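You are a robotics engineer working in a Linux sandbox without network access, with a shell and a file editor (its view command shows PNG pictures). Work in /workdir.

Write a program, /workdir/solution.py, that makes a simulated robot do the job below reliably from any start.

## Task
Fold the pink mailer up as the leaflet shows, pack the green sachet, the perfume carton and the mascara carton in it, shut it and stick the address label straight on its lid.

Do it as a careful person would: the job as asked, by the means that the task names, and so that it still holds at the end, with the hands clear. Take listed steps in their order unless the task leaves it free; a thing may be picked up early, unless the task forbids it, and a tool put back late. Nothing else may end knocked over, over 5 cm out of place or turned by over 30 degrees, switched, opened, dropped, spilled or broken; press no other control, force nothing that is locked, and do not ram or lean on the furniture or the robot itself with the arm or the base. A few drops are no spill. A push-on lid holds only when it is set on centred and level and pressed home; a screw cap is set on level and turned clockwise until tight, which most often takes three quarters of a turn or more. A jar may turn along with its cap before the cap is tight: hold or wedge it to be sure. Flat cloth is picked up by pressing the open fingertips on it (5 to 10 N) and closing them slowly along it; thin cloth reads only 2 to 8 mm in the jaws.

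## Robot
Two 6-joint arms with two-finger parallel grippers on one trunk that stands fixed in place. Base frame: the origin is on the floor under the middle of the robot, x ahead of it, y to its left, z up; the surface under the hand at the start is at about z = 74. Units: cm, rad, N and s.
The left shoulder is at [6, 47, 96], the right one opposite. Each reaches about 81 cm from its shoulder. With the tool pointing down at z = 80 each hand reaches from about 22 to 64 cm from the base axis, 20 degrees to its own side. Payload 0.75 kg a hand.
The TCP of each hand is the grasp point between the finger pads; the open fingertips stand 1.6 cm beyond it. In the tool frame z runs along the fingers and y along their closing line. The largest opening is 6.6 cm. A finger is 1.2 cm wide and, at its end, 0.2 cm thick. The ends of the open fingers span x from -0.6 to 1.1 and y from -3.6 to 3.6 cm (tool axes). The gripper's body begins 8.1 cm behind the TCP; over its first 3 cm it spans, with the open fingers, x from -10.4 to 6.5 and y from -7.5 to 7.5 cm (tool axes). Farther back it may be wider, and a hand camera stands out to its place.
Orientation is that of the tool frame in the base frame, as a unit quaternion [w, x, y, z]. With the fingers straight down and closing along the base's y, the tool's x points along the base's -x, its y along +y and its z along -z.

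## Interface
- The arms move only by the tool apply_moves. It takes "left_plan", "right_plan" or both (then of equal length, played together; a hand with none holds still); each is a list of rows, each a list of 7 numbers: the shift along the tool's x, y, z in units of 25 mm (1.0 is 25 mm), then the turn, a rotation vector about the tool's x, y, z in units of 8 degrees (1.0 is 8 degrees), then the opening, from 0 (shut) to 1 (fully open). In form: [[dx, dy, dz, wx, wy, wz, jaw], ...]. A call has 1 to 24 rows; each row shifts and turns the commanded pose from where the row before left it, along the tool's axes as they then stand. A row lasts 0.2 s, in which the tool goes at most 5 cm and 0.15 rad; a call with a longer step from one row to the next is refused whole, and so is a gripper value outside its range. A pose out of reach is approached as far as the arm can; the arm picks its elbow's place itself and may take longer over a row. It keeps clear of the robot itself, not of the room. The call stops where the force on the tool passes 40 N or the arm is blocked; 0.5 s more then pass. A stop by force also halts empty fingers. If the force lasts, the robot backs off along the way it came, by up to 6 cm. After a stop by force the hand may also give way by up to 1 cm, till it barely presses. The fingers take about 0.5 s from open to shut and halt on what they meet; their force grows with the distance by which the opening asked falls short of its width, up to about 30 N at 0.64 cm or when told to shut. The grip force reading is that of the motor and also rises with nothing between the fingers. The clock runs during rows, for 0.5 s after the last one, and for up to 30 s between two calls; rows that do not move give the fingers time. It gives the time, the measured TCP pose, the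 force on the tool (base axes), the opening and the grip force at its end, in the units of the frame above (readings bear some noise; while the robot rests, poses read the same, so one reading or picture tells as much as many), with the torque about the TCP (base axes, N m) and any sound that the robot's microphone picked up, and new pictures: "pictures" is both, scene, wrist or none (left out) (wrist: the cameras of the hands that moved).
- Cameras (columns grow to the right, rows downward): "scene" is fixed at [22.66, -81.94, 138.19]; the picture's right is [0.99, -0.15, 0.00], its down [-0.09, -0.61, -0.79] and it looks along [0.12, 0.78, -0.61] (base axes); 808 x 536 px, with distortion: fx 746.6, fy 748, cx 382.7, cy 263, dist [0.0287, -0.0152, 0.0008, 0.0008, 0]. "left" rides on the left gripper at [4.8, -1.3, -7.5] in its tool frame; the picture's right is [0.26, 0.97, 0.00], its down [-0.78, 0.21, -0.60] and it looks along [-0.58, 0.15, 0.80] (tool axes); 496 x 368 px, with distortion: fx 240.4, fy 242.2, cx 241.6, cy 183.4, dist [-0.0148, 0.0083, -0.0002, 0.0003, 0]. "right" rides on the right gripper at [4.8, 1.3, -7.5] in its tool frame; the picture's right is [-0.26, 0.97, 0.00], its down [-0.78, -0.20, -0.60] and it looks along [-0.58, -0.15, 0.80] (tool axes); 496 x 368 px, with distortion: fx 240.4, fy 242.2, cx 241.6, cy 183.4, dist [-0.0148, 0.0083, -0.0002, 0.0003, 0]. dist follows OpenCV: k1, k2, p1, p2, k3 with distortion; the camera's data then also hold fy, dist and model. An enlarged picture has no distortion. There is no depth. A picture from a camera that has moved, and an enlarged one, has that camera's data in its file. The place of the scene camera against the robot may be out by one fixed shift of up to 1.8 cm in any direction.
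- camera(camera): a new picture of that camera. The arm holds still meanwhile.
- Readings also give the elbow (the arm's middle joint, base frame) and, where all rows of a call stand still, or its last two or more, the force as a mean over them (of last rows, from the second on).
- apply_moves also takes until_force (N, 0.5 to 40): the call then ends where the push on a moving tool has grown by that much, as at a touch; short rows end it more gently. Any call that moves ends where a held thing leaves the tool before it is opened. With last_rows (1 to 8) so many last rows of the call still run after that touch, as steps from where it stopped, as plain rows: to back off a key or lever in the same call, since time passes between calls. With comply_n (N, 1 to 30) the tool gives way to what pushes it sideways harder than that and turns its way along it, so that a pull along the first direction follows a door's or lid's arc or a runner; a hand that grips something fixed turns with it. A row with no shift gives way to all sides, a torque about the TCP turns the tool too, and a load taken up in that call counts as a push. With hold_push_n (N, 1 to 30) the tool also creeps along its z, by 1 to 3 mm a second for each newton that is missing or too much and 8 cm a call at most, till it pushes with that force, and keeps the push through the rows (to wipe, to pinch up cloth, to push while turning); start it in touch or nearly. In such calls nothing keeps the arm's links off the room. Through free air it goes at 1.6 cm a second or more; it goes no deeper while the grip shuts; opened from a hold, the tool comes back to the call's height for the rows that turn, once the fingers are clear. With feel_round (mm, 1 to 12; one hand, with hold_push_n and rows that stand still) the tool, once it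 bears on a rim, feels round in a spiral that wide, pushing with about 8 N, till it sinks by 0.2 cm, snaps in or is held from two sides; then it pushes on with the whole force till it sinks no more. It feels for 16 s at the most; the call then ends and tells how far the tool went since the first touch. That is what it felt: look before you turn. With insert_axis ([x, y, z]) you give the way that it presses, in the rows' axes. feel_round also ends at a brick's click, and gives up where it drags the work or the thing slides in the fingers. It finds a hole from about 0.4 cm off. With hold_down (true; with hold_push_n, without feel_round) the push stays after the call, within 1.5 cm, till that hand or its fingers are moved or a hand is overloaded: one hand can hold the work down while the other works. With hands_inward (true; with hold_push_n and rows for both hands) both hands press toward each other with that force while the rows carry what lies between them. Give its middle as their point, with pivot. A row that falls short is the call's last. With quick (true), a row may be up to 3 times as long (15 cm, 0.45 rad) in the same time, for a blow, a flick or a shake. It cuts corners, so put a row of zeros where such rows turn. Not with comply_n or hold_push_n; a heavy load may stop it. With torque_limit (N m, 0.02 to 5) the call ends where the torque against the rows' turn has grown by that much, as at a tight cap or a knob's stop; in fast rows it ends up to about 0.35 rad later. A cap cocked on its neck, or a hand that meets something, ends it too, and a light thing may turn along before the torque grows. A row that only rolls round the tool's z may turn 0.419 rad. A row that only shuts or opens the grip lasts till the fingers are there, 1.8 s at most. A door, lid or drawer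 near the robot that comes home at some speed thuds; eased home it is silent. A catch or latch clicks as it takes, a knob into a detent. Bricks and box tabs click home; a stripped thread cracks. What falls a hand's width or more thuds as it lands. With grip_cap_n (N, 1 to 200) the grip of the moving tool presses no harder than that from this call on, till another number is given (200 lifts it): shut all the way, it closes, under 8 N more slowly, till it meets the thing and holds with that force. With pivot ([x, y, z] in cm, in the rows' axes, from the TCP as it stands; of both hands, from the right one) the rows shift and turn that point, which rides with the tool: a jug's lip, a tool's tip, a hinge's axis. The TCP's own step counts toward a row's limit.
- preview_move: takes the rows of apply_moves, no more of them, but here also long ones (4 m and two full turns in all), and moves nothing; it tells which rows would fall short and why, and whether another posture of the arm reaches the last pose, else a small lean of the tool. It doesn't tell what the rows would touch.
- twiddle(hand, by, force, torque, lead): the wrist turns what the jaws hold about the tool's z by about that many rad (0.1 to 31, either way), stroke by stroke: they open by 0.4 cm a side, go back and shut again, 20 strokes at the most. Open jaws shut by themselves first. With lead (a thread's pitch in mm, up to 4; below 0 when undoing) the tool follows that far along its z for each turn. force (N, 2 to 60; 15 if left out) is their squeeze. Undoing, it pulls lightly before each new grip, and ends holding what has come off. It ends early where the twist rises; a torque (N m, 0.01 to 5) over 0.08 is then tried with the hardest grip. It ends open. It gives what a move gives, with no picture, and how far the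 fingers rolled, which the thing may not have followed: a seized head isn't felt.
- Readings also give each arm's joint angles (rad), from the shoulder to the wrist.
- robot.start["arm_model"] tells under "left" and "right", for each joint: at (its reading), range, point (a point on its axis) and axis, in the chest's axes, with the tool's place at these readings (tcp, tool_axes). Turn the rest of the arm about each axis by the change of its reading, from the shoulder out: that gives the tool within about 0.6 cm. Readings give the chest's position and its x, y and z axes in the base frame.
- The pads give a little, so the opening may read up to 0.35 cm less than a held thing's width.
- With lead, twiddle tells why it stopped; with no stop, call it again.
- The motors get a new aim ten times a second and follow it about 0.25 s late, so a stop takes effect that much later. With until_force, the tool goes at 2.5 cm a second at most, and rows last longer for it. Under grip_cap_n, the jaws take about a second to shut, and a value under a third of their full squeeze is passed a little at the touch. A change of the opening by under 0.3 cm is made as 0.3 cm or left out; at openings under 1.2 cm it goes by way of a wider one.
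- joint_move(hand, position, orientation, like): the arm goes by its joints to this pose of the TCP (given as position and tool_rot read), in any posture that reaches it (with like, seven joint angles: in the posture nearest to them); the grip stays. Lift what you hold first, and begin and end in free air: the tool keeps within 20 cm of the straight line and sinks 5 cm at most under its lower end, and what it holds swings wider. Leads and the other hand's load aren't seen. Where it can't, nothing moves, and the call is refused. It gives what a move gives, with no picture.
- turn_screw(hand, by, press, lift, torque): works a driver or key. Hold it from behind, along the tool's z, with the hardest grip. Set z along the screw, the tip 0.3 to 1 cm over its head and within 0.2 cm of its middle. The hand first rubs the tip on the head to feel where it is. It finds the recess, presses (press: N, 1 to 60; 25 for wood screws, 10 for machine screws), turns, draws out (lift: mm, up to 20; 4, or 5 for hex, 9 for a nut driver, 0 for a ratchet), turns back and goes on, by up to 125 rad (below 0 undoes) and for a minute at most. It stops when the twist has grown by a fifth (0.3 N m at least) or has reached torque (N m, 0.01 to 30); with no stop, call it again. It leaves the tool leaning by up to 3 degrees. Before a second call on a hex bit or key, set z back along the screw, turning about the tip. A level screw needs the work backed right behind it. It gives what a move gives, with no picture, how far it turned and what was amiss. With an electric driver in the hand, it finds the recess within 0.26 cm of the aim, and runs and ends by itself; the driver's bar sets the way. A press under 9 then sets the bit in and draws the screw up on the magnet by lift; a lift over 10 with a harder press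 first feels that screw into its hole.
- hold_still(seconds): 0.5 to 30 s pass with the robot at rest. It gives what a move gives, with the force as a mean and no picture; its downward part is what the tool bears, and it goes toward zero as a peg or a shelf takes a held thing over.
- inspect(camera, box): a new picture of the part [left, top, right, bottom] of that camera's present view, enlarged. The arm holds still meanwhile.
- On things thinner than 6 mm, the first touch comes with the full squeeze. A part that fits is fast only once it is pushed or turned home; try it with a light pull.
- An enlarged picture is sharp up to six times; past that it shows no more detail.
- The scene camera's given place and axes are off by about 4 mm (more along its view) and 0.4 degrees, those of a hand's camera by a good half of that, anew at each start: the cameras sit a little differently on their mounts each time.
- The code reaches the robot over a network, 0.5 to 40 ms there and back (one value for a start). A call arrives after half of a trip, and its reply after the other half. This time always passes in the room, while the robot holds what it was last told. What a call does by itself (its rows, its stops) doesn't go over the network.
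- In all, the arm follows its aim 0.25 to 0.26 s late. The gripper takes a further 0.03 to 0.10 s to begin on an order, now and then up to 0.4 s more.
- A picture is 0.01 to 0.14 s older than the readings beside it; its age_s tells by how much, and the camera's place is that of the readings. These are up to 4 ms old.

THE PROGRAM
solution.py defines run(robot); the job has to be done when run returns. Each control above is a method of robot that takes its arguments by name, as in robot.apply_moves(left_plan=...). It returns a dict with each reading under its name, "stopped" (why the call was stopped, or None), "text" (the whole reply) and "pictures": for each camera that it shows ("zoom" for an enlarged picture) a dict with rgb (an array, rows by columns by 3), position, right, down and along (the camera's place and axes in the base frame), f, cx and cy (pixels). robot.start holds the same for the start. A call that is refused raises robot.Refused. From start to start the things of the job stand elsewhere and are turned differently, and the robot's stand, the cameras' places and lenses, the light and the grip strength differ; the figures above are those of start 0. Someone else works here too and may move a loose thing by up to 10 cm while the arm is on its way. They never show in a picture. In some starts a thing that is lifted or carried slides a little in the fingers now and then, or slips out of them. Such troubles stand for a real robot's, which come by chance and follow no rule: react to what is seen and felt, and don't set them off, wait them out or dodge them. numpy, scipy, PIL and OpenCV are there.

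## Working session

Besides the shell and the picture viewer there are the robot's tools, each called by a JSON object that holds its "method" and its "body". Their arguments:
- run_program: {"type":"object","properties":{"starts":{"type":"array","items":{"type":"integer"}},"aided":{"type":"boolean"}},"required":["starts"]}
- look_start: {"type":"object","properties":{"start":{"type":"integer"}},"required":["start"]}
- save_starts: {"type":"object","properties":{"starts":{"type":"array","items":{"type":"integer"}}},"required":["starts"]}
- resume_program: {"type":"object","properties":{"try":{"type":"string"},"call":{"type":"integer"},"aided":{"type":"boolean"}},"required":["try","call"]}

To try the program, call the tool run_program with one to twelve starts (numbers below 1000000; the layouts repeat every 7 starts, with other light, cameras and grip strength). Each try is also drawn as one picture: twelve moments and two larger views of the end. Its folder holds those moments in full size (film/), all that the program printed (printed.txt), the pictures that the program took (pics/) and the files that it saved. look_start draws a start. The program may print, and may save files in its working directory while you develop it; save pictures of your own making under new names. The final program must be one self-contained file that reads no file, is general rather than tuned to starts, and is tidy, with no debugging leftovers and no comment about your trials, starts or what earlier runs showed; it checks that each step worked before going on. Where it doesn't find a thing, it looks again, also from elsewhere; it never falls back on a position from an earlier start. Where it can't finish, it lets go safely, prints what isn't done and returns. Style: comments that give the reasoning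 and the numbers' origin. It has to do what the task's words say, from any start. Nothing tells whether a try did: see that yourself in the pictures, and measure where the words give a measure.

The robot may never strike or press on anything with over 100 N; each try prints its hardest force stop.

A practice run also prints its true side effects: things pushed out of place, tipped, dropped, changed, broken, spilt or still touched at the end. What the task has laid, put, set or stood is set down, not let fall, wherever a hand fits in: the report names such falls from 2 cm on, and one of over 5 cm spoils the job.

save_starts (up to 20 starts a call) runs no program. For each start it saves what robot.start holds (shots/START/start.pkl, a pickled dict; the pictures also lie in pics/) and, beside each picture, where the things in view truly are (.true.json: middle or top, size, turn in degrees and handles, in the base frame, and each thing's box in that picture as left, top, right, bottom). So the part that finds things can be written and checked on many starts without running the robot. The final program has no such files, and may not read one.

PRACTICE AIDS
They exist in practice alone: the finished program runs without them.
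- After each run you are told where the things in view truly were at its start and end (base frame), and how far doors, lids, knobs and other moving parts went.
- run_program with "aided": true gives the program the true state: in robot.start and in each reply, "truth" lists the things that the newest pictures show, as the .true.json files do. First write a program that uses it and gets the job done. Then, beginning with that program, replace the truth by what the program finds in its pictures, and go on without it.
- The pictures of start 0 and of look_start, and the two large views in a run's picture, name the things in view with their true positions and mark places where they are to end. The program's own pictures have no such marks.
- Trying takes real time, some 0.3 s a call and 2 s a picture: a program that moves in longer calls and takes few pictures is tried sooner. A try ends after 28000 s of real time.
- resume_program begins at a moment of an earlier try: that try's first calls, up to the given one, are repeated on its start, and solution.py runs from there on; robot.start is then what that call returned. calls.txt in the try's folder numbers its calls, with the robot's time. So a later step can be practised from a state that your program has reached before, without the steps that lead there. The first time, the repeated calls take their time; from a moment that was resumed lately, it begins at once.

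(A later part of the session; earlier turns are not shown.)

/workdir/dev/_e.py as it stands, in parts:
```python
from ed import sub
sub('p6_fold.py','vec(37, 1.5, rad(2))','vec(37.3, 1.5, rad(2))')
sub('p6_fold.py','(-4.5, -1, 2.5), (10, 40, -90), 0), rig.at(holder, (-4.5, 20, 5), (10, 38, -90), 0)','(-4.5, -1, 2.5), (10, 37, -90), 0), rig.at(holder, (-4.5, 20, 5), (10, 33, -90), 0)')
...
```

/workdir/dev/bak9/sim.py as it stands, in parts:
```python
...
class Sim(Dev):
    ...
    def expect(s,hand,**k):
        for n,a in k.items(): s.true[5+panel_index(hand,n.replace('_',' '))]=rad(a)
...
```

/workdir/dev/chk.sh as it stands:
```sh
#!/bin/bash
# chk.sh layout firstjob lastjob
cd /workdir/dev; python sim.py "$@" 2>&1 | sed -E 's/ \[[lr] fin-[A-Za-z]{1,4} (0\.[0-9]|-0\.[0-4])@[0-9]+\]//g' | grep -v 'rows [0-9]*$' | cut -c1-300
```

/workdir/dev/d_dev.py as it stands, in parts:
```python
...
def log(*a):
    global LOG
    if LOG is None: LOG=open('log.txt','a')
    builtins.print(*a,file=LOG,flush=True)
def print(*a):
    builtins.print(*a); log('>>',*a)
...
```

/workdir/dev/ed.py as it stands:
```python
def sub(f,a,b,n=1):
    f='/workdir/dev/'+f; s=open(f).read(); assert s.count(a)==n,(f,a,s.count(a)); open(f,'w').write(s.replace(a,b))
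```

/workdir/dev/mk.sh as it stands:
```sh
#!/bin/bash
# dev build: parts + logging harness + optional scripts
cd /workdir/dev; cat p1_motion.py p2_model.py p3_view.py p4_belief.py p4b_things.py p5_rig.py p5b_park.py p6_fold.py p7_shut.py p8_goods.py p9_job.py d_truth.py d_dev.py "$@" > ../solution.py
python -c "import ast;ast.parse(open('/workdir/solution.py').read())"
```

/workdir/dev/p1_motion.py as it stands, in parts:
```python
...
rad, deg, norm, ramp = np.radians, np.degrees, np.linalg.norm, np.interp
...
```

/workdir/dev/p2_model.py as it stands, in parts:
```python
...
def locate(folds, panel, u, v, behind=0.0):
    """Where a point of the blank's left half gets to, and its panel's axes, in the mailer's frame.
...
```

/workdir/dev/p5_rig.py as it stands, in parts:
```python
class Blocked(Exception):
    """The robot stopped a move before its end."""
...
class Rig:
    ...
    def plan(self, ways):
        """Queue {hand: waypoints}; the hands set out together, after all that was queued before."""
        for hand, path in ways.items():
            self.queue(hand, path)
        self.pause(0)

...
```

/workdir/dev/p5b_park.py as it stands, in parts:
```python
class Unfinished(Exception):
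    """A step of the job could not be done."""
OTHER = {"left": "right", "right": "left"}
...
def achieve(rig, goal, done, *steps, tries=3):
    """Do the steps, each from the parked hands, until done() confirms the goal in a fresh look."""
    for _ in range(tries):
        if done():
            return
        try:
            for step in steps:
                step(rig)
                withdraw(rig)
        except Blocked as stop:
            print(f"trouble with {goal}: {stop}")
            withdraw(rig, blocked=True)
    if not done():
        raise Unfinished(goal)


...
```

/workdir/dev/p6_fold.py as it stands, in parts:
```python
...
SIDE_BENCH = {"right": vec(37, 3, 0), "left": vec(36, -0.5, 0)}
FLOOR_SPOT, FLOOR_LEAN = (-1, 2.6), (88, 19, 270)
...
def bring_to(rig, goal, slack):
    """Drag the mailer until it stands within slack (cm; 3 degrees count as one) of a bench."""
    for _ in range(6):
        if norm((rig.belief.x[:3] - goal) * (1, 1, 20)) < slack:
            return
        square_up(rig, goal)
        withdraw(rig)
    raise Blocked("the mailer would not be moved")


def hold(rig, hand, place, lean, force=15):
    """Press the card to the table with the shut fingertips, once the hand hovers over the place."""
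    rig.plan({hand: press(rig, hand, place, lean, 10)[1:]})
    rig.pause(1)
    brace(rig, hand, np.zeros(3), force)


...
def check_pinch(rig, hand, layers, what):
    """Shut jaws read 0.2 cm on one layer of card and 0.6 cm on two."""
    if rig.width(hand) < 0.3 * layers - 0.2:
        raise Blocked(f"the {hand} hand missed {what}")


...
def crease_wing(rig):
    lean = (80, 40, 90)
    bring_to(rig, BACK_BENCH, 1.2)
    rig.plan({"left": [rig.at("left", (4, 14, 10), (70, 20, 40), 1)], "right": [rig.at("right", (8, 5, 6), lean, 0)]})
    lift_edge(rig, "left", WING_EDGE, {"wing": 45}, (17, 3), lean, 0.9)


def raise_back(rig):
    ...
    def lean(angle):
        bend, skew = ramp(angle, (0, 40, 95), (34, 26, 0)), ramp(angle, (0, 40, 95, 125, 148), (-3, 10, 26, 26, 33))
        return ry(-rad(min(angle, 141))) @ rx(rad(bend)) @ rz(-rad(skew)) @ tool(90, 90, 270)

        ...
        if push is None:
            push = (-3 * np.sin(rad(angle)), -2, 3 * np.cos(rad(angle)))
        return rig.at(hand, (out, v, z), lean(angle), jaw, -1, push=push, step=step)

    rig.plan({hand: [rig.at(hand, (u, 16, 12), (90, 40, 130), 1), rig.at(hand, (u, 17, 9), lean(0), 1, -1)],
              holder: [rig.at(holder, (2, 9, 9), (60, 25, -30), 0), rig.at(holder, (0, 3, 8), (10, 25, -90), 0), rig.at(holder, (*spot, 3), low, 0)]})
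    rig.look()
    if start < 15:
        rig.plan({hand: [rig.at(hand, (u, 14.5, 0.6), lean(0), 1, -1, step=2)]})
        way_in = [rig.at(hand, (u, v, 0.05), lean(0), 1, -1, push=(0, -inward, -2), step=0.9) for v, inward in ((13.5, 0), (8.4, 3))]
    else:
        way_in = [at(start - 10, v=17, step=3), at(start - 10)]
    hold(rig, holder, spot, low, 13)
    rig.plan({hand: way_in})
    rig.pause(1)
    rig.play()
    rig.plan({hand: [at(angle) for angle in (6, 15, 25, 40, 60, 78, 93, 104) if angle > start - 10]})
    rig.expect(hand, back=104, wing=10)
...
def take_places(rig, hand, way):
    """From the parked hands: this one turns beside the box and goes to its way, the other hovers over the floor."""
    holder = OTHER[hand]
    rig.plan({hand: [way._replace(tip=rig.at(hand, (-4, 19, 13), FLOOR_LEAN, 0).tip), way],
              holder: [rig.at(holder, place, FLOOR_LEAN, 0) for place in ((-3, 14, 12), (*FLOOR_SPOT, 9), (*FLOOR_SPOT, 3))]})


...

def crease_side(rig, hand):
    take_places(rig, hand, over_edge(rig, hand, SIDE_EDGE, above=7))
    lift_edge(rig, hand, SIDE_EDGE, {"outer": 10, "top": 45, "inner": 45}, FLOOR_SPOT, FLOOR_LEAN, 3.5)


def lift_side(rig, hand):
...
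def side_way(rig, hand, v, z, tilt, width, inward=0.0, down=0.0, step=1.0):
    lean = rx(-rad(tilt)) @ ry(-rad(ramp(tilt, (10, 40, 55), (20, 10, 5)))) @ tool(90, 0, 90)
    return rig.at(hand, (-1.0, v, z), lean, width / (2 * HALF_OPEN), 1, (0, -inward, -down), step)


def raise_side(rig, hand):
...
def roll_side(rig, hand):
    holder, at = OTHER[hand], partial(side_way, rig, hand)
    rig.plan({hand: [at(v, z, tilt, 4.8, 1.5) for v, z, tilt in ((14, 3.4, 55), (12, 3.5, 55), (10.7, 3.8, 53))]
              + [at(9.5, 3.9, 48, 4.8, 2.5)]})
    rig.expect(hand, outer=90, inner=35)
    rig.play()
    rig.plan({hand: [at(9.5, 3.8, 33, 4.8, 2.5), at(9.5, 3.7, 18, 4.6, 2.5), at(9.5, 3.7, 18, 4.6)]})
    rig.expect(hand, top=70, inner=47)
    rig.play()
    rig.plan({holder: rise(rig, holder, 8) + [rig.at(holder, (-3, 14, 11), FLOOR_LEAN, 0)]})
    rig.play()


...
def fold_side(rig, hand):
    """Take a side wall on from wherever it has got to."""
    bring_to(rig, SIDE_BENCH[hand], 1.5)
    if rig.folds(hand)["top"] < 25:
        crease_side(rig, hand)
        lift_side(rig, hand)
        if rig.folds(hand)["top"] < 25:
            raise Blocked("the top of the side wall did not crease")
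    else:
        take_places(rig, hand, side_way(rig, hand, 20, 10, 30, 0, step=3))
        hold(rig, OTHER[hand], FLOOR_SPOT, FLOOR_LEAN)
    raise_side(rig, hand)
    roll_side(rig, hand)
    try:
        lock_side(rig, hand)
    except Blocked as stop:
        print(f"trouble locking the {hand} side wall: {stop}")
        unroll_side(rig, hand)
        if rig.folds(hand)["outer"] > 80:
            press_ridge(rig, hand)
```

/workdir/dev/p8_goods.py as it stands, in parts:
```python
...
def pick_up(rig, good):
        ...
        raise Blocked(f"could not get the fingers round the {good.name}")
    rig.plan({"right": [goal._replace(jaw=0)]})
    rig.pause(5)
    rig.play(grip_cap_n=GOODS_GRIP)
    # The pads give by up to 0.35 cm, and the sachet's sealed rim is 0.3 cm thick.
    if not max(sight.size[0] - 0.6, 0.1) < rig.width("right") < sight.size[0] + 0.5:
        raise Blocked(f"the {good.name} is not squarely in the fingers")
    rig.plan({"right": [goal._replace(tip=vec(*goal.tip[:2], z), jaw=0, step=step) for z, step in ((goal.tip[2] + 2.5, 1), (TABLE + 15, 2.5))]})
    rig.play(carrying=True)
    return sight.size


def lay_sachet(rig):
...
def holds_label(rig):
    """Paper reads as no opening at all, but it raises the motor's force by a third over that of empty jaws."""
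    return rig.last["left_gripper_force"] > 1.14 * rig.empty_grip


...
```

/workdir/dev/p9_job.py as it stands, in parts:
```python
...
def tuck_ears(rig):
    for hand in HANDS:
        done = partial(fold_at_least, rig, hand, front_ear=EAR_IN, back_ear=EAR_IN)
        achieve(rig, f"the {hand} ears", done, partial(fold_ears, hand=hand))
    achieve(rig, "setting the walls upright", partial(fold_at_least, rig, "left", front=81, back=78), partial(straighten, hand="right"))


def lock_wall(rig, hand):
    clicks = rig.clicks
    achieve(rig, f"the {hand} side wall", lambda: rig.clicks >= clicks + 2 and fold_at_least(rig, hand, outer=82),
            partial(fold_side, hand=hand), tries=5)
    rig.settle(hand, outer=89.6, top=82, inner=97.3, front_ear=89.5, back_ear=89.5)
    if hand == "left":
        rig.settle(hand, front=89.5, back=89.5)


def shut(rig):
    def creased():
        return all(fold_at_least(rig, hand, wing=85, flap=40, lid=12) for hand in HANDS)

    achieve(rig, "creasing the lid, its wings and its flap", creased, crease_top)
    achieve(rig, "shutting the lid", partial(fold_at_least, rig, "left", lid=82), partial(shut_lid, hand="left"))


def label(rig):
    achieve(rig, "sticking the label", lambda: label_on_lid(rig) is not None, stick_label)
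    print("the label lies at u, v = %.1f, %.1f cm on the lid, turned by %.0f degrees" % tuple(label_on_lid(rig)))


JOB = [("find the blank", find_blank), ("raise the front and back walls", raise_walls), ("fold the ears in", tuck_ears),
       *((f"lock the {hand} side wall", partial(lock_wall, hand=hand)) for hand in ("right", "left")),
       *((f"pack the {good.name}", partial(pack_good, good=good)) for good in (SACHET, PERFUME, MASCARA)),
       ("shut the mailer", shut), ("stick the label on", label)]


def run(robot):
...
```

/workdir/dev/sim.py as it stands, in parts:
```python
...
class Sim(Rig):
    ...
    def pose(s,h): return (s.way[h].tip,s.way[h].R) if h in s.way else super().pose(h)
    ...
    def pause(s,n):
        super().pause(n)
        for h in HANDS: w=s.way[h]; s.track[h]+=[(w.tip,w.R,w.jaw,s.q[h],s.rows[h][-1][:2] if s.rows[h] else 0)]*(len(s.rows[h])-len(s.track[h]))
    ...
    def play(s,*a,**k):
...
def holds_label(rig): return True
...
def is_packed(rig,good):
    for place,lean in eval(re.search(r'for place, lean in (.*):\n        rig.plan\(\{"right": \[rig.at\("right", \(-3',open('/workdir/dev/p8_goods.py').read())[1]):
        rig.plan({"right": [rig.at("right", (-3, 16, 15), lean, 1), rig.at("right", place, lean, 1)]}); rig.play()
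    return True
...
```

```bash
cd /workdir/runs; python - <<'EOF'
import glob,re
for f in sorted(glob.glob('06[3-7]_start*/log.txt')):
    prev=None; out=[]
    for l in open(f):
        m=re.match(r'(\d+) \d+ (\S+).*\| (-?[\d.]+) (-?[\d.]+) (-?[\d.]+)',l)
        if not m: continue
        p=[float(m[i]) for i in (3,4,5)]
        if prev and int(m[1])<20 and (abs(p[0]-prev[0])+abs(p[1]-prev[1])>1.5) and not m[2].startswith('park'): out.append(f'box {m[1]} {m[2]} {prev}->{p}')
        prev=p
        for g in re.findall(r'<([a-z]+ ?[a-z]*) (-?[\d.]+) (-?[\d.]+) (-?[\d.]+) y',l):
            if float(g[3])<6 and abs(float(g[2]))>20 and g[0]!='address': out.append(f'{m[1]} {m[2][:8]} {g}')
    print(f[:13],out[:4])
EOF
cd ../dev; sed -n '/def track/,$p' p4_belief.py
```

```text
063_start0/lo []
063_start1/lo ["161 raise_si ('green s', '14.4', '-29.7', '4.4')", "161 raise_si ('mascara', '-0.2', '-28.0', '3.2')", "180 raise_si ('green s', '18.6', '-21.1', '4.4')", "183 park<wit ('sample ', '10.4', '-20.5', '1.2')"]
063_start2/lo []
063_start3/lo ["115 pry<lift ('mascara', '-2.6', '-28.9', '3.2')", "121 pry<lift ('mascara', '-2.5', '-29.0', '3.2')", "122 pry<lift ('perfume', '5.3', '-30.3', '3.2')", "126 pry<lift ('sample ', '5.1', '-30.5', '1.2')"]
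063_start4/lo []
063_start5/lo ["164 pry<lift ('green s', '9.1', '-30.6', '4.4')", "164 pry<lift ('perfume', '1.6', '-29.5', '3.2')", "164 pry<lift ('mascara', '-5.8', '-28.5', '3.2')", "164 pry<lift ('sample ', '1.1', '-29.5', '1.2')"]
063_start6/lo ["166 pry<lift ('green s', '12.3', '-26.8', '4.4')", "166 pry<lift ('mascara', '-2.3', '-30.3', '3.2')", "167 pry<lift ('perfume', '5.0', '-28.6', '3.2')", "184 pry<lift ('sample ', '4.7', '-28.8', '1.2')"]
064_start100/ []
064_start101/ []
064_start102/ []
064_start103/ []
064_start104/ []
064_start105/ []
064_start106/ []
065_start110/ ["174 pick_up< ('green s', '10.2', '-31.1', '4.4')", "175 pick_up< ('perfume', '2.8', '-30.7', '3.2')", "175 pick_up< ('mascara', '-4.6', '-30.2', '3.2')", "175 pick_up< ('sample ', '2.3', '-30.8', '1.2')"]
065_start111/ []
065_start112/ ["167 pick_up< ('green s', '11.6', '-33.2', '4.4')", "178 pick_up< ('perfume', '2.7', '-36.4', '3.3')", "191 pick_up< ('mascara', '-5.3', '-39.0', '3.2')"]
065_start113/ ["162 pick_up< ('green s', '13.5', '-30.2', '4.4')", "173 pick_up< ('perfume', '5.4', '-33.0', '3.3')", "184 pick_up< ('mascara', '-3.0', '-35.3', '3.2')"]
065_start114/ ["158 pick_up< ('green s', '12.4', '-31.6', '4.4')", "180 pick_up< ('mascara', '-4.2', '-36.9', '3.2')"]
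065_start115/ []
065_start116/ ["157 pick_up< ('green s', '12.6', '-30.6', '4.4')"]
066_start0/lo []
067_start120/ ["159 pick_up< ('green s', '13.6', '-30.8', '4.4')", "170 pick_up< ('perfume', '5.8', '-31.2', '3.2')", "181 pick_up< ('mascara', '-1.5', '-31.3', '3.2')"]
067_start121/ []
067_start122/ []
067_start123/ ["161 pick_up< ('green s', '12.7', '-29.9', '4.4')", "162 pick_up< ('perfume', '5.9', '-32.0', '3.2')", "162 pick_up< ('sample ', '5.5', '-32.1', '1.2')", "183 pick_up< ('mascara', '-2.1', '-34.6', '3.3')"]
067_start124/ []
067_start125/ ["197 pick_up< ('green s', '10.3', '-33.7', '4.4')", "208 pick_up< ('perfume', '2.5', '-35.1', '3.2')", "219 pick_up< ('mascara', '-4.9', '-36.5', '3.2')"]
067_start126/ ["194 pick_up< ('green s', '10.3', '-35.5', '4.4')", "205 pick_up< ('perfume', '2.9', '-36.0', '3.2')", "216 pick_up< ('mascara', '-4.7', '-36.5', '3.2')"]
    def track(self, views):
        """Search for the mailer's place and for the folds that were worked on, then fit everything."""
        back = INDEX["back"]
        if self.slack[5 + back] > rad(1):       # while it is loose, any touch swings the tall lid by centimetres
            self.expect(back, self.x[5 + back])
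        spread = self.slack.copy()
        spread[[5 + panel for panel in self.worked]] = rad(15)
        self.cov[BOX], self.cov[:, BOX] = 0, 0
        self.cov[BOX, BOX] = np.diag(spread ** 2)
        for view in views:
            aim(view, self.x)
        probes = [Probe(view, vec(*self.x[:2], TABLE)) for view in views]
        guess = self.x.copy()
        guess[BOX] = slide(probes, guess[BOX], (3, 1.5, 0.7, 0.35))
        for lap in range(min(len(self.worked), 2)):
            for panel, before in sorted(self.worked.items()):
                ends = (before, self.x[5 + panel]) if lap == 0 else (guess[5 + panel],)
                angles = np.arange(max(min(ends) - rad(24), -rad(16)), min(max(ends) + rad(25), np.pi), rad(4))
                guess[BOX] = sweep(probes, guess[BOX], panel, angles, self.x[5 + panel])
            guess[BOX] = slide(probes, guess[BOX], (0.7, 0.35))
        self.x, self.cov = self.fit(views, guess)
        doubt = np.sqrt(np.diag(self.cov))
        self.worked = {panel: before for panel, before in self.worked.items() if doubt[5 + panel] > rad(5)}

    def unseen(self):
        """Whether a fold that was worked on has not shown yet. A side wall's narrow top seldom does, nor need it."""
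        return any(not NAMES[panel].endswith(("top", "inner")) for panel in self.worked)

    def sight_fingers(self, view):
        """The open fingertips show how the camera sits on the gripper."""
        a, b = FINGER_OUTLINE[:, :-1].reshape(-1, 1, 3), FINGER_OUTLINE[:, 1:].reshape(-1, 1, 3)
        mirror = vec(1, SIDE[view.hand], 1)
        points = (a + (b - a) * np.linspace(0.2, 0.8, 6)[:, None]).reshape(-1, 3) * mirror
        along = np.repeat((b - a)[:, 0], 6, 0) * mirror
        grey = cv2.GaussianBlur(view.rgb.astype(np.float32).mean(2), (0, 0), 1.0)
        info, x = np.linalg.inv(self.cov), self.x.copy()
        mount = slice(ARM[view.hand].stop - 6, ARM[view.hand].stop)
        for reach in (16, 10, 5, 3):
            aim(view, x)
            p, R = true_chain(view.hand, view.q, x)[:2]
            P = p + points @ R.T
            pixel, depth = view.project(P)
            plane = np.cross(P - view.eye, along @ R.T) * SIDE[view.hand]
            n = (plane @ view.axes)[:, :2]
            size = norm(n, axis=1)[:, None]
            g = plane / size * (view.focal[0] / depth)[:, None]
            steps = np.arange(-reach, reach + 0.1, 0.25)
            seen = view.sample(pixel[:, None] + steps[:, None] * (n / size)[:, None], grey)
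            rise = seen[:, 8:] - seen[:, :-8]
            ok = rise.max(1) > 12
            J = np.zeros((ok.sum(), SIZE))
            J[:, mount] = -np.c_[g @ R, np.cross(P - view.eye, g) @ R][ok]
            step, H = solve_robustly(J, steps[4:-4][rise.argmax(1)][ok], 2.0, reach, info, self.x - x)
            x += step
        self.x, self.cov = x, np.linalg.inv(H)

    def fit(self, views, guess=None, jitters=None, reaches=(0.8, 0.6, 0.4, 0.3, 0.2, 0.2)):
        """Gauss-Newton on the rims from the guess on; reaches (cm) is how far each round looks for an edge."""
        total = SIZE + 6 * len(views)
        info = np.diag(np.r_[np.zeros(SIZE), np.concatenate([v.spread for v in views]) ** -2.0])
        info[:SIZE, :SIZE] = np.linalg.inv(self.cov)
        prior = np.r_[self.x, np.zeros(total - SIZE)]
        x = prior.copy()
        if guess is not None:
            x[:SIZE] = guess
        if jitters is not None:
            x[SIZE:] = np.ravel(jitters)
        for reach in reaches:
            R, t = placed(x[BOX])
            spin, pivot = np.einsum("nij,nj->ni", R, AXIS)[1:], (np.einsum("nij,nj->ni", R, HINGE) + t)[1:]
            rows = []
            for number, view in enumerate(views):
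                own = slice(SIZE + 6 * number, SIZE + 6 * number + 6)
                camera = aim(view, x[:SIZE], x[own])
                k, P, pixel, n, g = rims_seen(view, x[BOX], R, t)
                if len(k) == 0:
                    continue
                scale = view.focal[0] / norm(P - view.eye, axis=1)
                span = np.clip(reach * scale, 2.5, 30)
                offset = find_edges(view, pixel, n, span)[0]
                ok = ~np.isnan(offset)
                k, P, g, scale, span, offset = (a[ok] for a in (k, P, g, scale, span, offset))
                J = np.zeros((len(k), total))
                J[:, own] = -np.c_[g, np.cross(P - view.eye, g)]
                J[:, :SIZE] = J[:, own] @ camera
                turn = np.cross(P - t[0], g)
                J[:, :6] = np.c_[g[:, :2], turn[:, 2], g[:, 2], turn[:, :2]]
                J[:, 6:22] = (np.cross(P, g) @ spin.T - g @ np.cross(spin, pivot).T) * CARRIES[1:, RIM_PANEL[k]].T
                # Neighbouring points share their errors, so each counts as several times less sure than it is.
                rows.append((J, offset, np.hypot(1.2, 0.08 * scale) * np.where(RIM_CREASE[k] > 0, 2, 1), 0.6 * span))
            if not rows:
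                return self.x, self.cov
            step, H = solve_robustly(*(np.concatenate(column) for column in zip(*rows)), info, prior - x)
            x += step
        return x[:SIZE], np.linalg.inv(H)[:SIZE, :SIZE]

    def swivel(self, view, limit):
        """The turn of a camera that best lays the model's outline on the pink region."""
        aim(view, self.x)
        P, _, n = rims_seen(view, self.x[BOX], *placed(self.x[BOX]))[1:4]
        evidence = cv2.GaussianBlur(view.evidence, (0, 0), 3)
        start, best = view.axes, (0, np.zeros(3))
        if len(P) > 10:
            for turn in rad(list(product(np.arange(-limit, limit + 1), np.arange(-limit, limit + 1), (-6, -3, 0, 3, 6)))):
                view.axes = start @ rotv(turn)
                pixel = view.project(P)[0]
                inner, outer = view.sample(np.array([pixel - 4 * n, pixel + 4 * n]), evidence)
                best = max(best, ((inner - outer)[view.inside(pixel)].sum(), start @ turn), key=lambda b: b[0])
        return np.r_[0, 0, 0, best[1]]
```

```bash
cd /workdir/dev; mkdir -p bak12; cp p*.py bak12/; python - <<'EOF'
from ed import sub
f='p6_fold.py'
sub(f,'''    """Drag the mailer until it stands within slack (cm; 3 degrees count as one) of a bench."""
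    for _ in range(6):
        if norm((rig.belief.x[:3] - goal) * (1, 1, 20)) < slack:
''','''    """Drag the mailer until it stands within slack (cm; 3 degrees count as one) of a bench.

    One finger alone cannot steer it, so the longer it takes, the less is asked."""
    for leniency in (1, 1, 1.3, 1.8, 2.5, 4):
        if norm((rig.belief.x[:3] - goal) * (1, 1, 20)) < slack * leniency:
''')
sub(f,'(17, 3), lean, 0.9)','(17, 3), lean, 1.5)')
sub(f,'''(u, 14.5, 0.6), lean(0), 1, -1, step=2)]})
        way_in = [rig.at(hand, (u, v, 0.05), lean(0), 1, -1, push=(0, -inward, -2), step=0.9) for v, inward in ((13.5, 0), (8.4, 3))]''',
'''(u, 14.5, 0.8), lean(0), 1, -1, step=2)]})
        # A tip that is pushed along the table digs in like a chisel, so it keeps off it until the hinge is near.
        way_in = [rig.at(hand, (u, v, z), lean(0), 1, -1, push=(0, -inward, -down), step=0.9)
                  for v, z, inward, down in ((13.3, 0.55, 0, 0), (9.7, 0.45, 1, 0), (8.4, 0.05, 3, 1))]''')
sub(f,'''def crease_side(rig, hand):''','''WING_CLEAR = 8      # degrees of set at which a wing's edge comes into the path of the side wall


def flatten_wing(rig, hand):
    """A wing that has been pried keeps a set. Bent back past flat by its spring of 12 degrees, it loses it."""
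    folds = rig.folds(hand)
    if folds["wing"] < WING_CLEAR - 5:
        return

    def at(angle, jaw, v=11.2, step=1.5):
        return rig.at(hand, locate({**folds, "wing": angle}, "wing", 18.3, v)[0], (90 - angle, 58, 0), jaw, step=step)

    start = min(folds["wing"], 45)
    take_places(rig, hand, at(start, 0.8, 17, 3))
    hold(rig, OTHER[hand], FLOOR_SPOT, FLOOR_LEAN)
    rig.plan({hand: [at(start, jaw) for jaw in (0.8, 0.5, 0.25, 0)]})
    rig.pause(2)
    rig.play()
    check_pinch(rig, hand, 1, "the wing")
    rig.plan({hand: [at(-17, 0, step=0.6)]})
    rig.pause(10)
    rig.plan({hand: [at(0, 0), at(0, 0.8)]})
    rig.pause(2)
    rig.plan({hand: [at(0, 0.8, 17, 3)]})
    rig.expect(hand, wing=0)


def crease_side(rig, hand):''')
sub(f,'''    rig.expect(hand, outer=90, inner=35)
    rig.play()
''','''    rig.expect(hand, outer=90, inner=35)
    rig.play()
    if norm(rig.pose(hand)[0] - rig.way[hand].tip) > 1.7:
        rig.plan({hand: [at(12, 3.5, 55, 4.8), at(17.2, 3.4, 48, 4.8, step=2)]})
        rig.expect(hand, outer=50)
        rig.play()
        raise Blocked("the side wall was caught on its way over")
''')
sub(f,'''    bring_to(rig, SIDE_BENCH[hand], 1.5)
    if rig.folds(hand)["top"] < 25:
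        crease_side(rig, hand)
        lift_side(rig, hand)
        if rig.folds(hand)["top"] < 25:
            raise Blocked("the top of the side wall did not crease")
    else:
        take_places(rig, hand, side_way(rig, hand, 20, 10, 30, 0, step=3))
        hold(rig, OTHER[hand], FLOOR_SPOT, FLOOR_LEAN)
    raise_side(rig, hand)
    roll_side(rig, hand)
''','''    def creased():
        return rig.folds(hand)["top"] + rig.folds(hand)["inner"] > 45

    if rig.folds(hand)["wing"] > WING_CLEAR:
        raise Blocked("the lid's wing stands in the way")
    bring_to(rig, SIDE_BENCH[hand], 1.5)
    if creased():
        take_places(rig, hand, side_way(rig, hand, 20, 10, 30, 0, step=3))
        hold(rig, OTHER[hand], FLOOR_SPOT, FLOOR_LEAN)
    else:
        crease_side(rig, hand)
        lift_side(rig, hand)
    if creased():
        raise_side(rig, hand)
    if not creased():
        raise Blocked("the top of the side wall has not kept its crease")
    roll_side(rig, hand)
''')
f='p9_job.py'
sub(f,'partial(fold_side, hand=hand), tries=5)','partial(flatten_wing, hand=hand), partial(fold_side, hand=hand), tries=5)')
sub(f,'''    achieve(rig, "setting the walls upright", partial(fold_at_least, rig, "left", front=81, back=78), partial(straighten, hand="right"))''',
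'''    upright = partial(fold_at_least, rig, "left", front=81, back=78)
    if not upright():
        achieve(rig, "setting the walls upright", upright, partial(straighten, hand="right"))''')
f='p5b_park.py'
sub(f,'''        if done():
            return
        try:
            for step''','''        try:
            for step''')
sub(f,'''    if not done():
        raise Unfinished(goal)''','''        if done():
            return
    raise Unfinished(goal)''')
f='p8_goods.py'
sub(f,'''raises the motor's force by a third over that of empty jaws."""
    return rig.last["left_gripper_force"] > 1.14 * rig.empty_grip''','''raises the motor's force by 10 to 35 % over that of empty jaws."""
    return rig.last["left_gripper_force"] > 1.04 * rig.empty_grip''')
sub(f,'''    rig.play(carrying=True)
    if not holds_label(rig):
        raise Blocked("the label stayed on the feeder")
''','''    rig.play(carrying=True)
''')
EOF
cat p7_shut.py; sed -n '90,$p' sim.py
```

```text
SHUTTING_PLACE = vec(35, 3, rad(-8))


def flap_way(rig, hand, folds, angle, jaw, beyond=0.0, step=1.5):
    p, R = locate({**folds, "flap": angle}, "flap", 23.9 + beyond, 2.5 + 0.3 * beyond)
    return rig.at(hand, p, R @ tool(162, 90, 90), jaw, push=(0, 0, -3 * (jaw == 0)), step=step)


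def grip_flap(rig, hand):
    at = partial(flap_way, rig, hand, rig.folds(hand), rig.folds(hand)["flap"])
    rig.plan({hand: [rig.at(hand, (3, 15, 24), (90, 30, 0), 1), at(1, 6, 4), at(1, step=2)],
              OTHER[hand]: [rig.at(OTHER[hand], (-2, 20, 16), (90, 50, 180), 1)]})
    rig.play()
    rig.plan({hand: [at(0.4), at(0)]})
    rig.pause(2)
    rig.look()
    check_pinch(rig, hand, 1, "the tuck flap")


def crease_flap(rig, hand):
    at = partial(flap_way, rig, hand, rig.folds(hand))
    rig.plan({hand: [at(angle, 0) for angle in (15, 30, 50, 70, 88, 105) if angle > rig.folds(hand)["flap"]]})
    rig.expect(hand, flap=105)
    rig.play(chunk=7)
    rig.call("hold_still", seconds=3)
    rig.plan({hand: [at(85, 0), at(58, 0), at(58, 0.5)]})
    rig.pause(1)
    rig.plan({hand: [at(58, 0.5, 6.5, 2), rig.at(hand, (-2, 19, 22), (90, 45, 90), 1), rig.at(hand, (6, 20, 18), (90, 55, 180), 1)]})
    rig.expect(hand, flap=56)
    rig.look()


def wing_way(rig, hand, folds, angle, width, clear=0.0, force=0.0, step=1.2):
    p, R = locate({**folds, "wing": angle}, "wing", 17.6, 8.18 + 3.8, HALF + clear)
    lean = locate(folds, "lid", 0, 0)[1] @ tool(ramp(angle, (60, 130), (125, 112)), 90, 270)
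    return rig.at(hand, p, lean, width / (2 * HALF_OPEN), 1, force * R[:, 2], step)


def squeeze_wing(rig, hand):
    folds = rig.folds(hand)
    at, start = partial(wing_way, rig, hand, folds), folds["wing"]
    first = at(start, 6.2, 2.2, step=3)
    rig.plan({hand: [first._replace(tip=first.tip - 7 * first.R[:, 2], step=4), first]})
    rig.play()
    angles = [start] + [angle for angle in (25, 45, 65, 90, 110, 130, 150) if angle > start]
    rig.plan({hand: [at(angle, ramp(angle, (100, 150), (6.2, 4)), force=2) for angle in angles]})
    rig.expect(hand, wing=150)
    rig.play(chunk=4)
    rig.plan({hand: [at(172, 0.8)._replace(jaw=0, push=-3 * UP)]})
    rig.pause(2)
    rig.expect(hand, wing=172)
    rig.look()
    check_pinch(rig, hand, 2, "the lid's wing")


def crease_lid(rig):
    folds = rig.folds("left")

    def held(hand, angle):
        return wing_way(rig, hand, {**folds, "lid": angle}, 172, 0.8)._replace(jaw=0, push=-4 * UP)

    rig.plan({hand: [held(hand, angle) for angle in (12, 24, 40, 56) if angle > folds["lid"]] for hand in HANDS})
    rig.expect("left", lid=56)
    rig.play(chunk=5)
    rig.call("hold_still", seconds=6)
    folds["lid"] = 33
    start = rig.belief.x[:3].copy()
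    for t in np.linspace(0.25, 1, 4):
        rig.expect_pose(start + (SHUTTING_PLACE - start) * t)
        rig.plan({hand: [held(hand, ramp(t, (0, 1), (56, 33)))._replace(step=2)] for hand in HANDS})
    rig.expect("left", lid=33)
    rig.play()
    for angle, width in ((150, 4), (120, 5.5), (90, 6.2)):
        rig.plan({hand: [wing_way(rig, hand, folds, angle, width)] for hand in HANDS})
        for hand in HANDS:
            rig.expect(hand, wing=angle)
        rig.play()
    rig.plan({hand: [rig.way[hand]._replace(tip=rig.way[hand].tip - 7 * rig.way[hand].R[:, 2], step=2)] for hand in HANDS})
    for hand in HANDS:
        rig.expect(hand, lid=27, wing=103)


def crease_top(rig):
    grip_flap(rig, "left")
    squeeze_wing(rig, "right")
    crease_flap(rig, "left")
    squeeze_wing(rig, "left")
    crease_lid(rig)


def shut_lid(rig, hand):
    folds, other = rig.folds(hand), OTHER[hand]

    def corner(lid, flap, clear=0.0, back=0.0, down=0.0, step=1.0):
        """One fingertip on the lid, the other on the flap."""
        a = locate({**folds, "lid": lid, "flap": flap}, "flap", 22.8 + 3.4, -1, HALF)[0]
        b = locate({**folds, "lid": lid}, "lid", 22.8 - 3, -1, HALF)[0]
        lean = ry(-np.arctan2(*(b - a)[[2, 0]])) @ tool(90, 20 + 3 * clear, 0)
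        return rig.at(hand, b - clear * lean[:, 2], lean, norm(b - a) / (2 * HALF_OPEN), 1, (back, 0, -down), step)

    def on_lid(lid, lean, width, down=0.0, clear=0.0, step=1.0):
        b = locate({**folds, "lid": lid}, "lid", 22.8 - 3, -1, HALF)[0]
        return rig.at(hand, b + clear * UP, ry(-rad(lean)) @ tool(90, 20, 0), width / (2 * HALF_OPEN), 1, (0, 0, -down), step)

    def stop(clear, force=0.0, v=0.0, step=3.0):
        return rig.at(other, (6.1 + clear, v + 2, 4 + 0.4 * v), (110, 62, 0), 0, push=(-force, 0, 0), step=step)

    rig.plan({other: [rig.at(other, (3, 19, 17), (90, 45, 0), 0), stop(2, v=12), stop(2), stop(0.2, step=1)],
              hand: [rig.at(hand, (-2, 14, 22), (90, 20, 0), 1)] + [corner(folds["lid"], folds["flap"], clear, step=3) for clear in (4, 0.5)]})
    rig.play()
    for lid, flap, back, down in ((42, 70, 0, 2), (48, 85, 2, 3), (52, 100, 5, 4), (55, 115, 7, 4), (62, 118, 7, 4), (70, 118, 7, 4)):
        rig.plan({hand: [corner(lid, flap, 0, back, down)], other: [stop(0.2, 0.7 * back)]})
        rig.expect(hand, lid=lid, flap=flap)
        rig.play()
    rig.plan({hand: [on_lid(71, 15, 5.5, 4)], other: [stop(0.2)]})
    rig.expect(hand, flap=100)
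    rig.play()
    for lid, down in ((80, 5), (88, 6), (92, 8)):
        rig.plan({hand: [on_lid(lid, 5, 6.6, down)]})
        rig.expect(hand, lid=lid, flap=90)
        rig.play()
    rig.call("hold_still", seconds=6)
    rig.plan({hand: [on_lid(90, 5, 6.6, 0, clear) for clear in (0, 2, 8)], other: [stop(2), stop(2, v=12)]})
    finally: del rig.play
FAIL=len(sys.argv)>4
_unroll=unroll_side; _ridge=press_ridge
def unroll_side(rig,hand): _unroll(rig,hand); rig.expect(hand,outer=90,top=72,inner=108)
def press_ridge(rig,hand): _ridge(rig,hand); rig.clicks+=2
if os.environ.get('EXTRA'):
    log=print; exec(open(os.environ['EXTRA']).read().replace("int(os.getcwd().split('start')[-1])",'LAY'))
RIG=Sim(Fake())
for i,(name,step) in enumerate(JOB):
    if i>LAST: break
    Sim.quiet=i<FIRST
    step(RIG); print('==',i,name,'t %.0f'%RIG.t)
```

```bash
cd /workdir/dev; python - <<'EOF'
from ed import sub
f='p6_fold.py'
sub(f,'''        lift_side(rig, hand)
    if creased():
        raise_side(rig, hand)
    if not creased():
        raise Blocked("the top of the side wall has not kept its crease")
    roll_side''','''        lift_side(rig, hand)
        if not creased():
            raise Blocked("the top of the side wall did not crease")
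    raise_side(rig, hand)
    roll_side''')
sub(f,'''        rig.expect(hand, outer=50)
        rig.play()
        raise Blocked("the side wall was caught''','''        rig.expect(hand, outer=50, top=30, inner=10)
        rig.play()
        raise Blocked("the side wall was caught''')
EOF
LIM=1.5 ./chk.sh 0 4 4 | head -30; echo; ./chk.sh 0 1 1 | grep raise_back | head
```

```text
== 0 find the blank t 13
== 1 raise the front and back walls t 160
== 2 fold the ears in t 251
== 3 lock the right side wall t 339
flatten_wing:345<achieve rows 31 [r cube-Lid 1.4@24] [r fin-Rt 1.0@20] [r fin-Ri 1.0@20] [r rail-F 1.4@20] [r rail-Ro 0.9@20] [r rail-Rt 0.9@20] [r rail-Ri 1.0@20] [r rail-Rfe 1.4@20] [r cube-Rt 1.1@20] [r cube-Ri 1.1@20]
park:31<withdraw rows 43 [l fin-Lw -0.6@14] [r rail-F 1.4@0] [r rail-Ro 0.9@0] [r rail-Rt 0.9@0] [r rail-Ri 1.0@0] [r rail-Rfe 1.4@0] [r cube-Lid 1.4@0] [r cube-Rt 1.1@0] [r cube-Ri 1.1@0] [r fin-Rt 1.0@0] [r fin-Ri 1.0@0]
park:31<withdraw rows 49 [l q5 1.4@24] [r cube-Lid 0.4@20] [r cube-Flap 1.4@14] [r fin-Rt 1.0@24] [r fin-Ri 1.0@24] [r rail-F 1.4@22] [r rail-Ro -0.0@20] [r rail-Rt -0.1@20] [r rail-Ri -0.1@20] [r rail-Rfe 0.2@20] [r rail-Rbe 1.1@20] [r cube-B 1.1@20] [r cube-Rt 1.1@24] [r cube-Ri 1.1@24]
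pry:113<lift_edge rows 8 [r rail-F 1.4@4] [r rail-Ro 0.9@4] [r rail-Rt 0.9@4] [r rail-Ri 1.0@4] [r rail-Rfe 1.4@4] [r cube-Lid 1.4@4] [r cube-Rt 1.1@4] [r cube-Ri 1.1@4] [r fin-Rt 1.0@4] [r fin-Ri 1.0@4]
pry:117<lift_edge rows 4 [r rail-F 1.4@0] [r rail-Ro 0.9@0] [r rail-Rt 0.9@0] [r rail-Ri 1.0@0] [r rail-Rfe 1.4@0] [r cube-Lid 1.4@2] [r cube-Rt 1.1@0] [r cube-Ri 1.1@0] [r fin-Rt 1.0@0] [r fin-Ri 1.0@0]
pry:127<lift_edge rows 25 [l fin-Lo 1.3@0] [l fin-Li -1.2@0] [r rail-F 1.4@0] [r rail-Ro 0.9@0] [r rail-Rt 0.9@0] [r rail-Ri 1.0@0] [r rail-Rfe 1.4@0] [r cube-Lid 1.4@6] [r cube-Rt 1.1@0] [r cube-Ri 1.1@0] [r fin-Rt 1.0@0] [r fin-Ri 1.0@0]
lift_edge:149<crease_side rows 11 [r rail-F 1.4@0] [r rail-Ro 0.9@0] [r rail-Rt 0.9@0] [r rail-Ri 1.0@0] [r rail-Rfe 1.4@0] [r cube-Lid 1.4@2] [r cube-Rt 1.1@0] [r cube-Ri 1.1@0] [r fin-Rt 1.0@0] [r fin-Ri 1.0@0]
lift_side:378<fold_side rows 16 [r rail-F 1.4@6] [r rail-Ro 0.9@6] [r rail-Rt 0.9@6] [r rail-Ri 1.0@6] [r rail-Rfe 1.4@6] [r cube-Lid 1.4@6] [r cube-Rt 1.1@6] [r cube-Ri 1.1@6] [r fin-Rt 1.0@6] [r fin-Ri 1.0@6]
lift_side:382<fold_side rows 9 [r rail-F 1.4@0] [r rail-Ro 0.9@0] [r rail-Rt 0.9@0] [r rail-Ri 1.0@0] [r rail-Rfe 1.4@0] [r cube-Lid 1.4@0] [r cube-Rt 1.1@0] [r cube-Ri 1.1@0] [r fin-Rt 1.0@0] [r fin-Ri 1.0@0]
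lift_side:386<fold_side rows 8 [r rail-F 1.4@0] [r rail-Ro 0.9@0] [r rail-Rt 0.9@0] [r rail-Ri 1.0@0] [r rail-Rfe 1.4@0] [r cube-Lid 1.4@0] [r cube-Rt 1.1@0] [r cube-Ri 1.1@0] [r fin-Rt 1.0@0] [r fin-Ri 1.0@0]
lift_side:390<fold_side rows 10 [l fin-Lo 1.1@8] [r rail-F 1.4@0] [r rail-Ro 0.9@0] [r rail-Rt 0.9@0] [r rail-Ri 1.0@0] [r rail-Rfe 1.4@0] [r cube-Lid 1.4@0] [r cube-Rt 1.1@0] [r cube-Ri 1.1@0] [r fin-Rt 1.0@0] [r fin-Ri 1.0@0]
lift_side:393<fold_side rows 15 [l q5 0.6@6] [l brkt-Lw 0.2@12] [l fin-Lo 1.3@14] [l fin-Li -0.8@12] [r rail-F 1.4@0] [r rail-Ro 0.9@0] [r rail-Rt 0.9@0] [r rail-Ri 1.0@0] [r rail-Rfe 1.4@0] [r cube-Lid 1.4@0] [r cube-Rt 1.1@0] [r cube-Ri 1.1@0] [r fin-Rt 1.0@0] [r fin-Ri 1.0@0] [l qdot 1.4@10] [l r
lift_side:397<fold_side rows 4 [l rail-Li -1.2@0] [l brkt-Lid 1.1@3] [l brkt-Flap 1.1@3] [l brkt-Lw 0.8@0] [l motor-Li 1.3@0] [l fin-Lo -0.6@0] [l fin-Lt -0.6@0] [l fin-Li -1.3@0] [r rail-F 1.4@0] [r rail-Ro 0.9@0] [r rail-Rt 0.9@0] [r rail-Ri 1.0@0] [r rail-Rfe 1.4@0] [r cube-Lid 1.4@0] [r cube-Rt 
lift_side:402<fold_side rows 8 [l brkt-Lw 1.2@0] [l fin-F 1.1@4] [l fin-Li -0.6@0] [l fin-Lfe 1.1@4] [r rail-F 1.4@0] [r rail-Ro 0.9@0] [r rail-Rt 0.9@0] [r rail-Ri 1.0@0] [r rail-Rfe 1.4@0] [r cube-Lid 1.4@0] [r cube-Rt 1.1@0] [r cube-Ri 1.1@0] [r fin-Rt 1.0@0] [r fin-Ri 1.0@0]
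raise_side:413<fold_side rows 15 [l q5 0.8@10] [r rail-F 1.4@0] [r rail-Ro 0.9@0] [r rail-Rt 0.9@0] [r rail-Ri 1.0@0] [r rail-Rfe 1.4@0] [r cube-Lid 1.4@0] [r cube-Rt 1.1@0] [r cube-Ri 1.1@0] [r fin-Rt 1.0@0] [r fin-Ri 1.0@0] [l qdot 1.5@8]
raise_side:416<fold_side rows 8 [l q5 1.2@7] [l fin-Li 1.0@7] [l fin-Lfe 1.0@7] [r rail-F 1.4@0] [r rail-Ro 0.9@0] [r rail-Rt 0.9@0] [r rail-Ri 1.0@0] [r rail-Rfe 1.4@0] [r cube-Lid 1.4@0] [r cube-Rt 1.1@0] [r cube-Ri 1.1@0] [r fin-Rt 1.0@0] [r fin-Ri 1.0@0]
raise_side:420<fold_side rows 8 [l q5 1.2@0] [l fin-Li -0.6@0] [r rail-F 1.4@0] [r rail-Ro 0.9@0] [r rail-Rt 0.9@0] [r rail-Ri 1.0@0] [r rail-Rfe 1.4@0] [r cube-Lid 1.4@0] [r cube-Rt 1.1@0] [r cube-Ri 1.1@0] [r fin-Rt 1.0@0] [r fin-Ri 1.0@0]
roll_side:428<fold_side rows 10 [r rail-F 1.4@0] [r rail-Ro 0.9@0] [r rail-Rt 0.9@0] [r rail-Ri 1.0@0] [r rail-Rfe 1.4@0] [r cube-Lid 1.4@0] [r cube-Rt 1.1@0] [r cube-Ri 1.1@0] [r fin-Rt 1.0@0] [r fin-Ri 1.0@0]
roll_side:436<fold_side rows 11 [l q5 0.8@4] [l brkt-Lid 1.5@8] [l brkt-Lw 1.1@6] [l fin-Lt 1.1@10] [l fin-Li 1.3@10] [l fin-Lfe 1.1@10] [r rail-F 1.4@0] [r rail-Ro 0.9@0] [r rail-Rt 0.9@0] [r rail-Ri 1.0@0] [r rail-Rfe 1.4@0] [r cube-Lid 1.4@0] [r cube-Rt 1.1@0] [r cube-Ri 1.1@0] [r fin-Rt 1.0@0] [
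roll_side:438<fold_side rows 8 [l q5 1.1@0] [l rail-other 1.1@2] [l rail-cmd 0.6@2] [l fin-Lt 1.1@0] [l fin-Li 1.3@0] [l fin-Lfe 1.1@0] [r rail-Ro 1.4@0] [r rail-Rt 1.4@0] [r cube-Lid 1.5@0] [r fin-Rt 1.1@0] [r fin-Ri 1.1@0]
p:87<lock_side rows 7 [l rail-F 1.3@6] [l brkt-Lid 0.6@6] [l brkt-Flap 0.3@0] [l brkt-Lw 0.7@6] [l fin-Lbe 1.5@2]
p:87<lock_side rows 4 [l rail-F 1.3@0] [l brkt-Lid 0.6@2] [l brkt-Flap 0.8@0] [l brkt-Lw 0.7@0] [l fin-Lbe 1.3@0]
p:87<lock_side rows 5 [l rail-F 0.2@4] [l cube-F 0.7@4] [l cube-Lt 1.4@2] [l cube-Li 1.4@2] [l brkt-Lid 0.5@4] [l brkt-Flap 0.9@0] [l brkt-Lw 0.6@4] [l fin-Lo -0.8@2] [l fin-Lt -0.8@2] [l fin-Li -0.6@0] [l fin-Lbe 1.0@4]
p:87<lock_side rows 9 [l rail-F 0.2@0] [l cube-F 0.8@0] [l brkt-Lid 0.5@2] [l brkt-Flap 0.8@4] [l brkt-Lw 0.6@2] [l fin-Lbe 1.2@0]
== 4 lock the left side wall t 446

raise_back:202<achieve rows 20 [l fin-table 0.7@18] [l fin-Lw -0.8@18] [r rail-F 0.7@8]
raise_back:205<achieve rows 18 [r rail-F 0.7@0] [l fin-Lw -0.9@10]
raise_back:213<achieve rows 10 [l rail-Lw 0.5@9] [l fin-other 0.7@2] [l fin-Lw -1.0@6] [r rail-F 0.7@0]
raise_back:217<achieve rows 4 [l rail-cmd 0.2@2] [l rail-Lw 0.5@0] [l fin-Lw -0.6@0]
raise_back:219<achieve rows 8 [l rail-Lw 0.5@0] [l fin-Lw -0.6@0]
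raise_back:223<achieve rows 4 [l rail-Lw 0.5@3] [l fin-Lw -1.0@3]
raise_back:223<achieve rows 4 [l rail-Lw 0.5@2] [l fin-Lid -0.5@2] [l fin-Lw -1.0@3]
raise_back:223<achieve rows 2 [l q46 0.6@1] [l rail-Lw 0.6@0] [l fin-Lid -0.5@0] [l fin-Lw -1.3@1]
raise_back:228<achieve rows 11 [l rail-Lw 0.4@10] [l fin-Lw -1.3@8]
```

```bash
cd /workdir/dev; ./mk.sh
```

```text
(no output)
```

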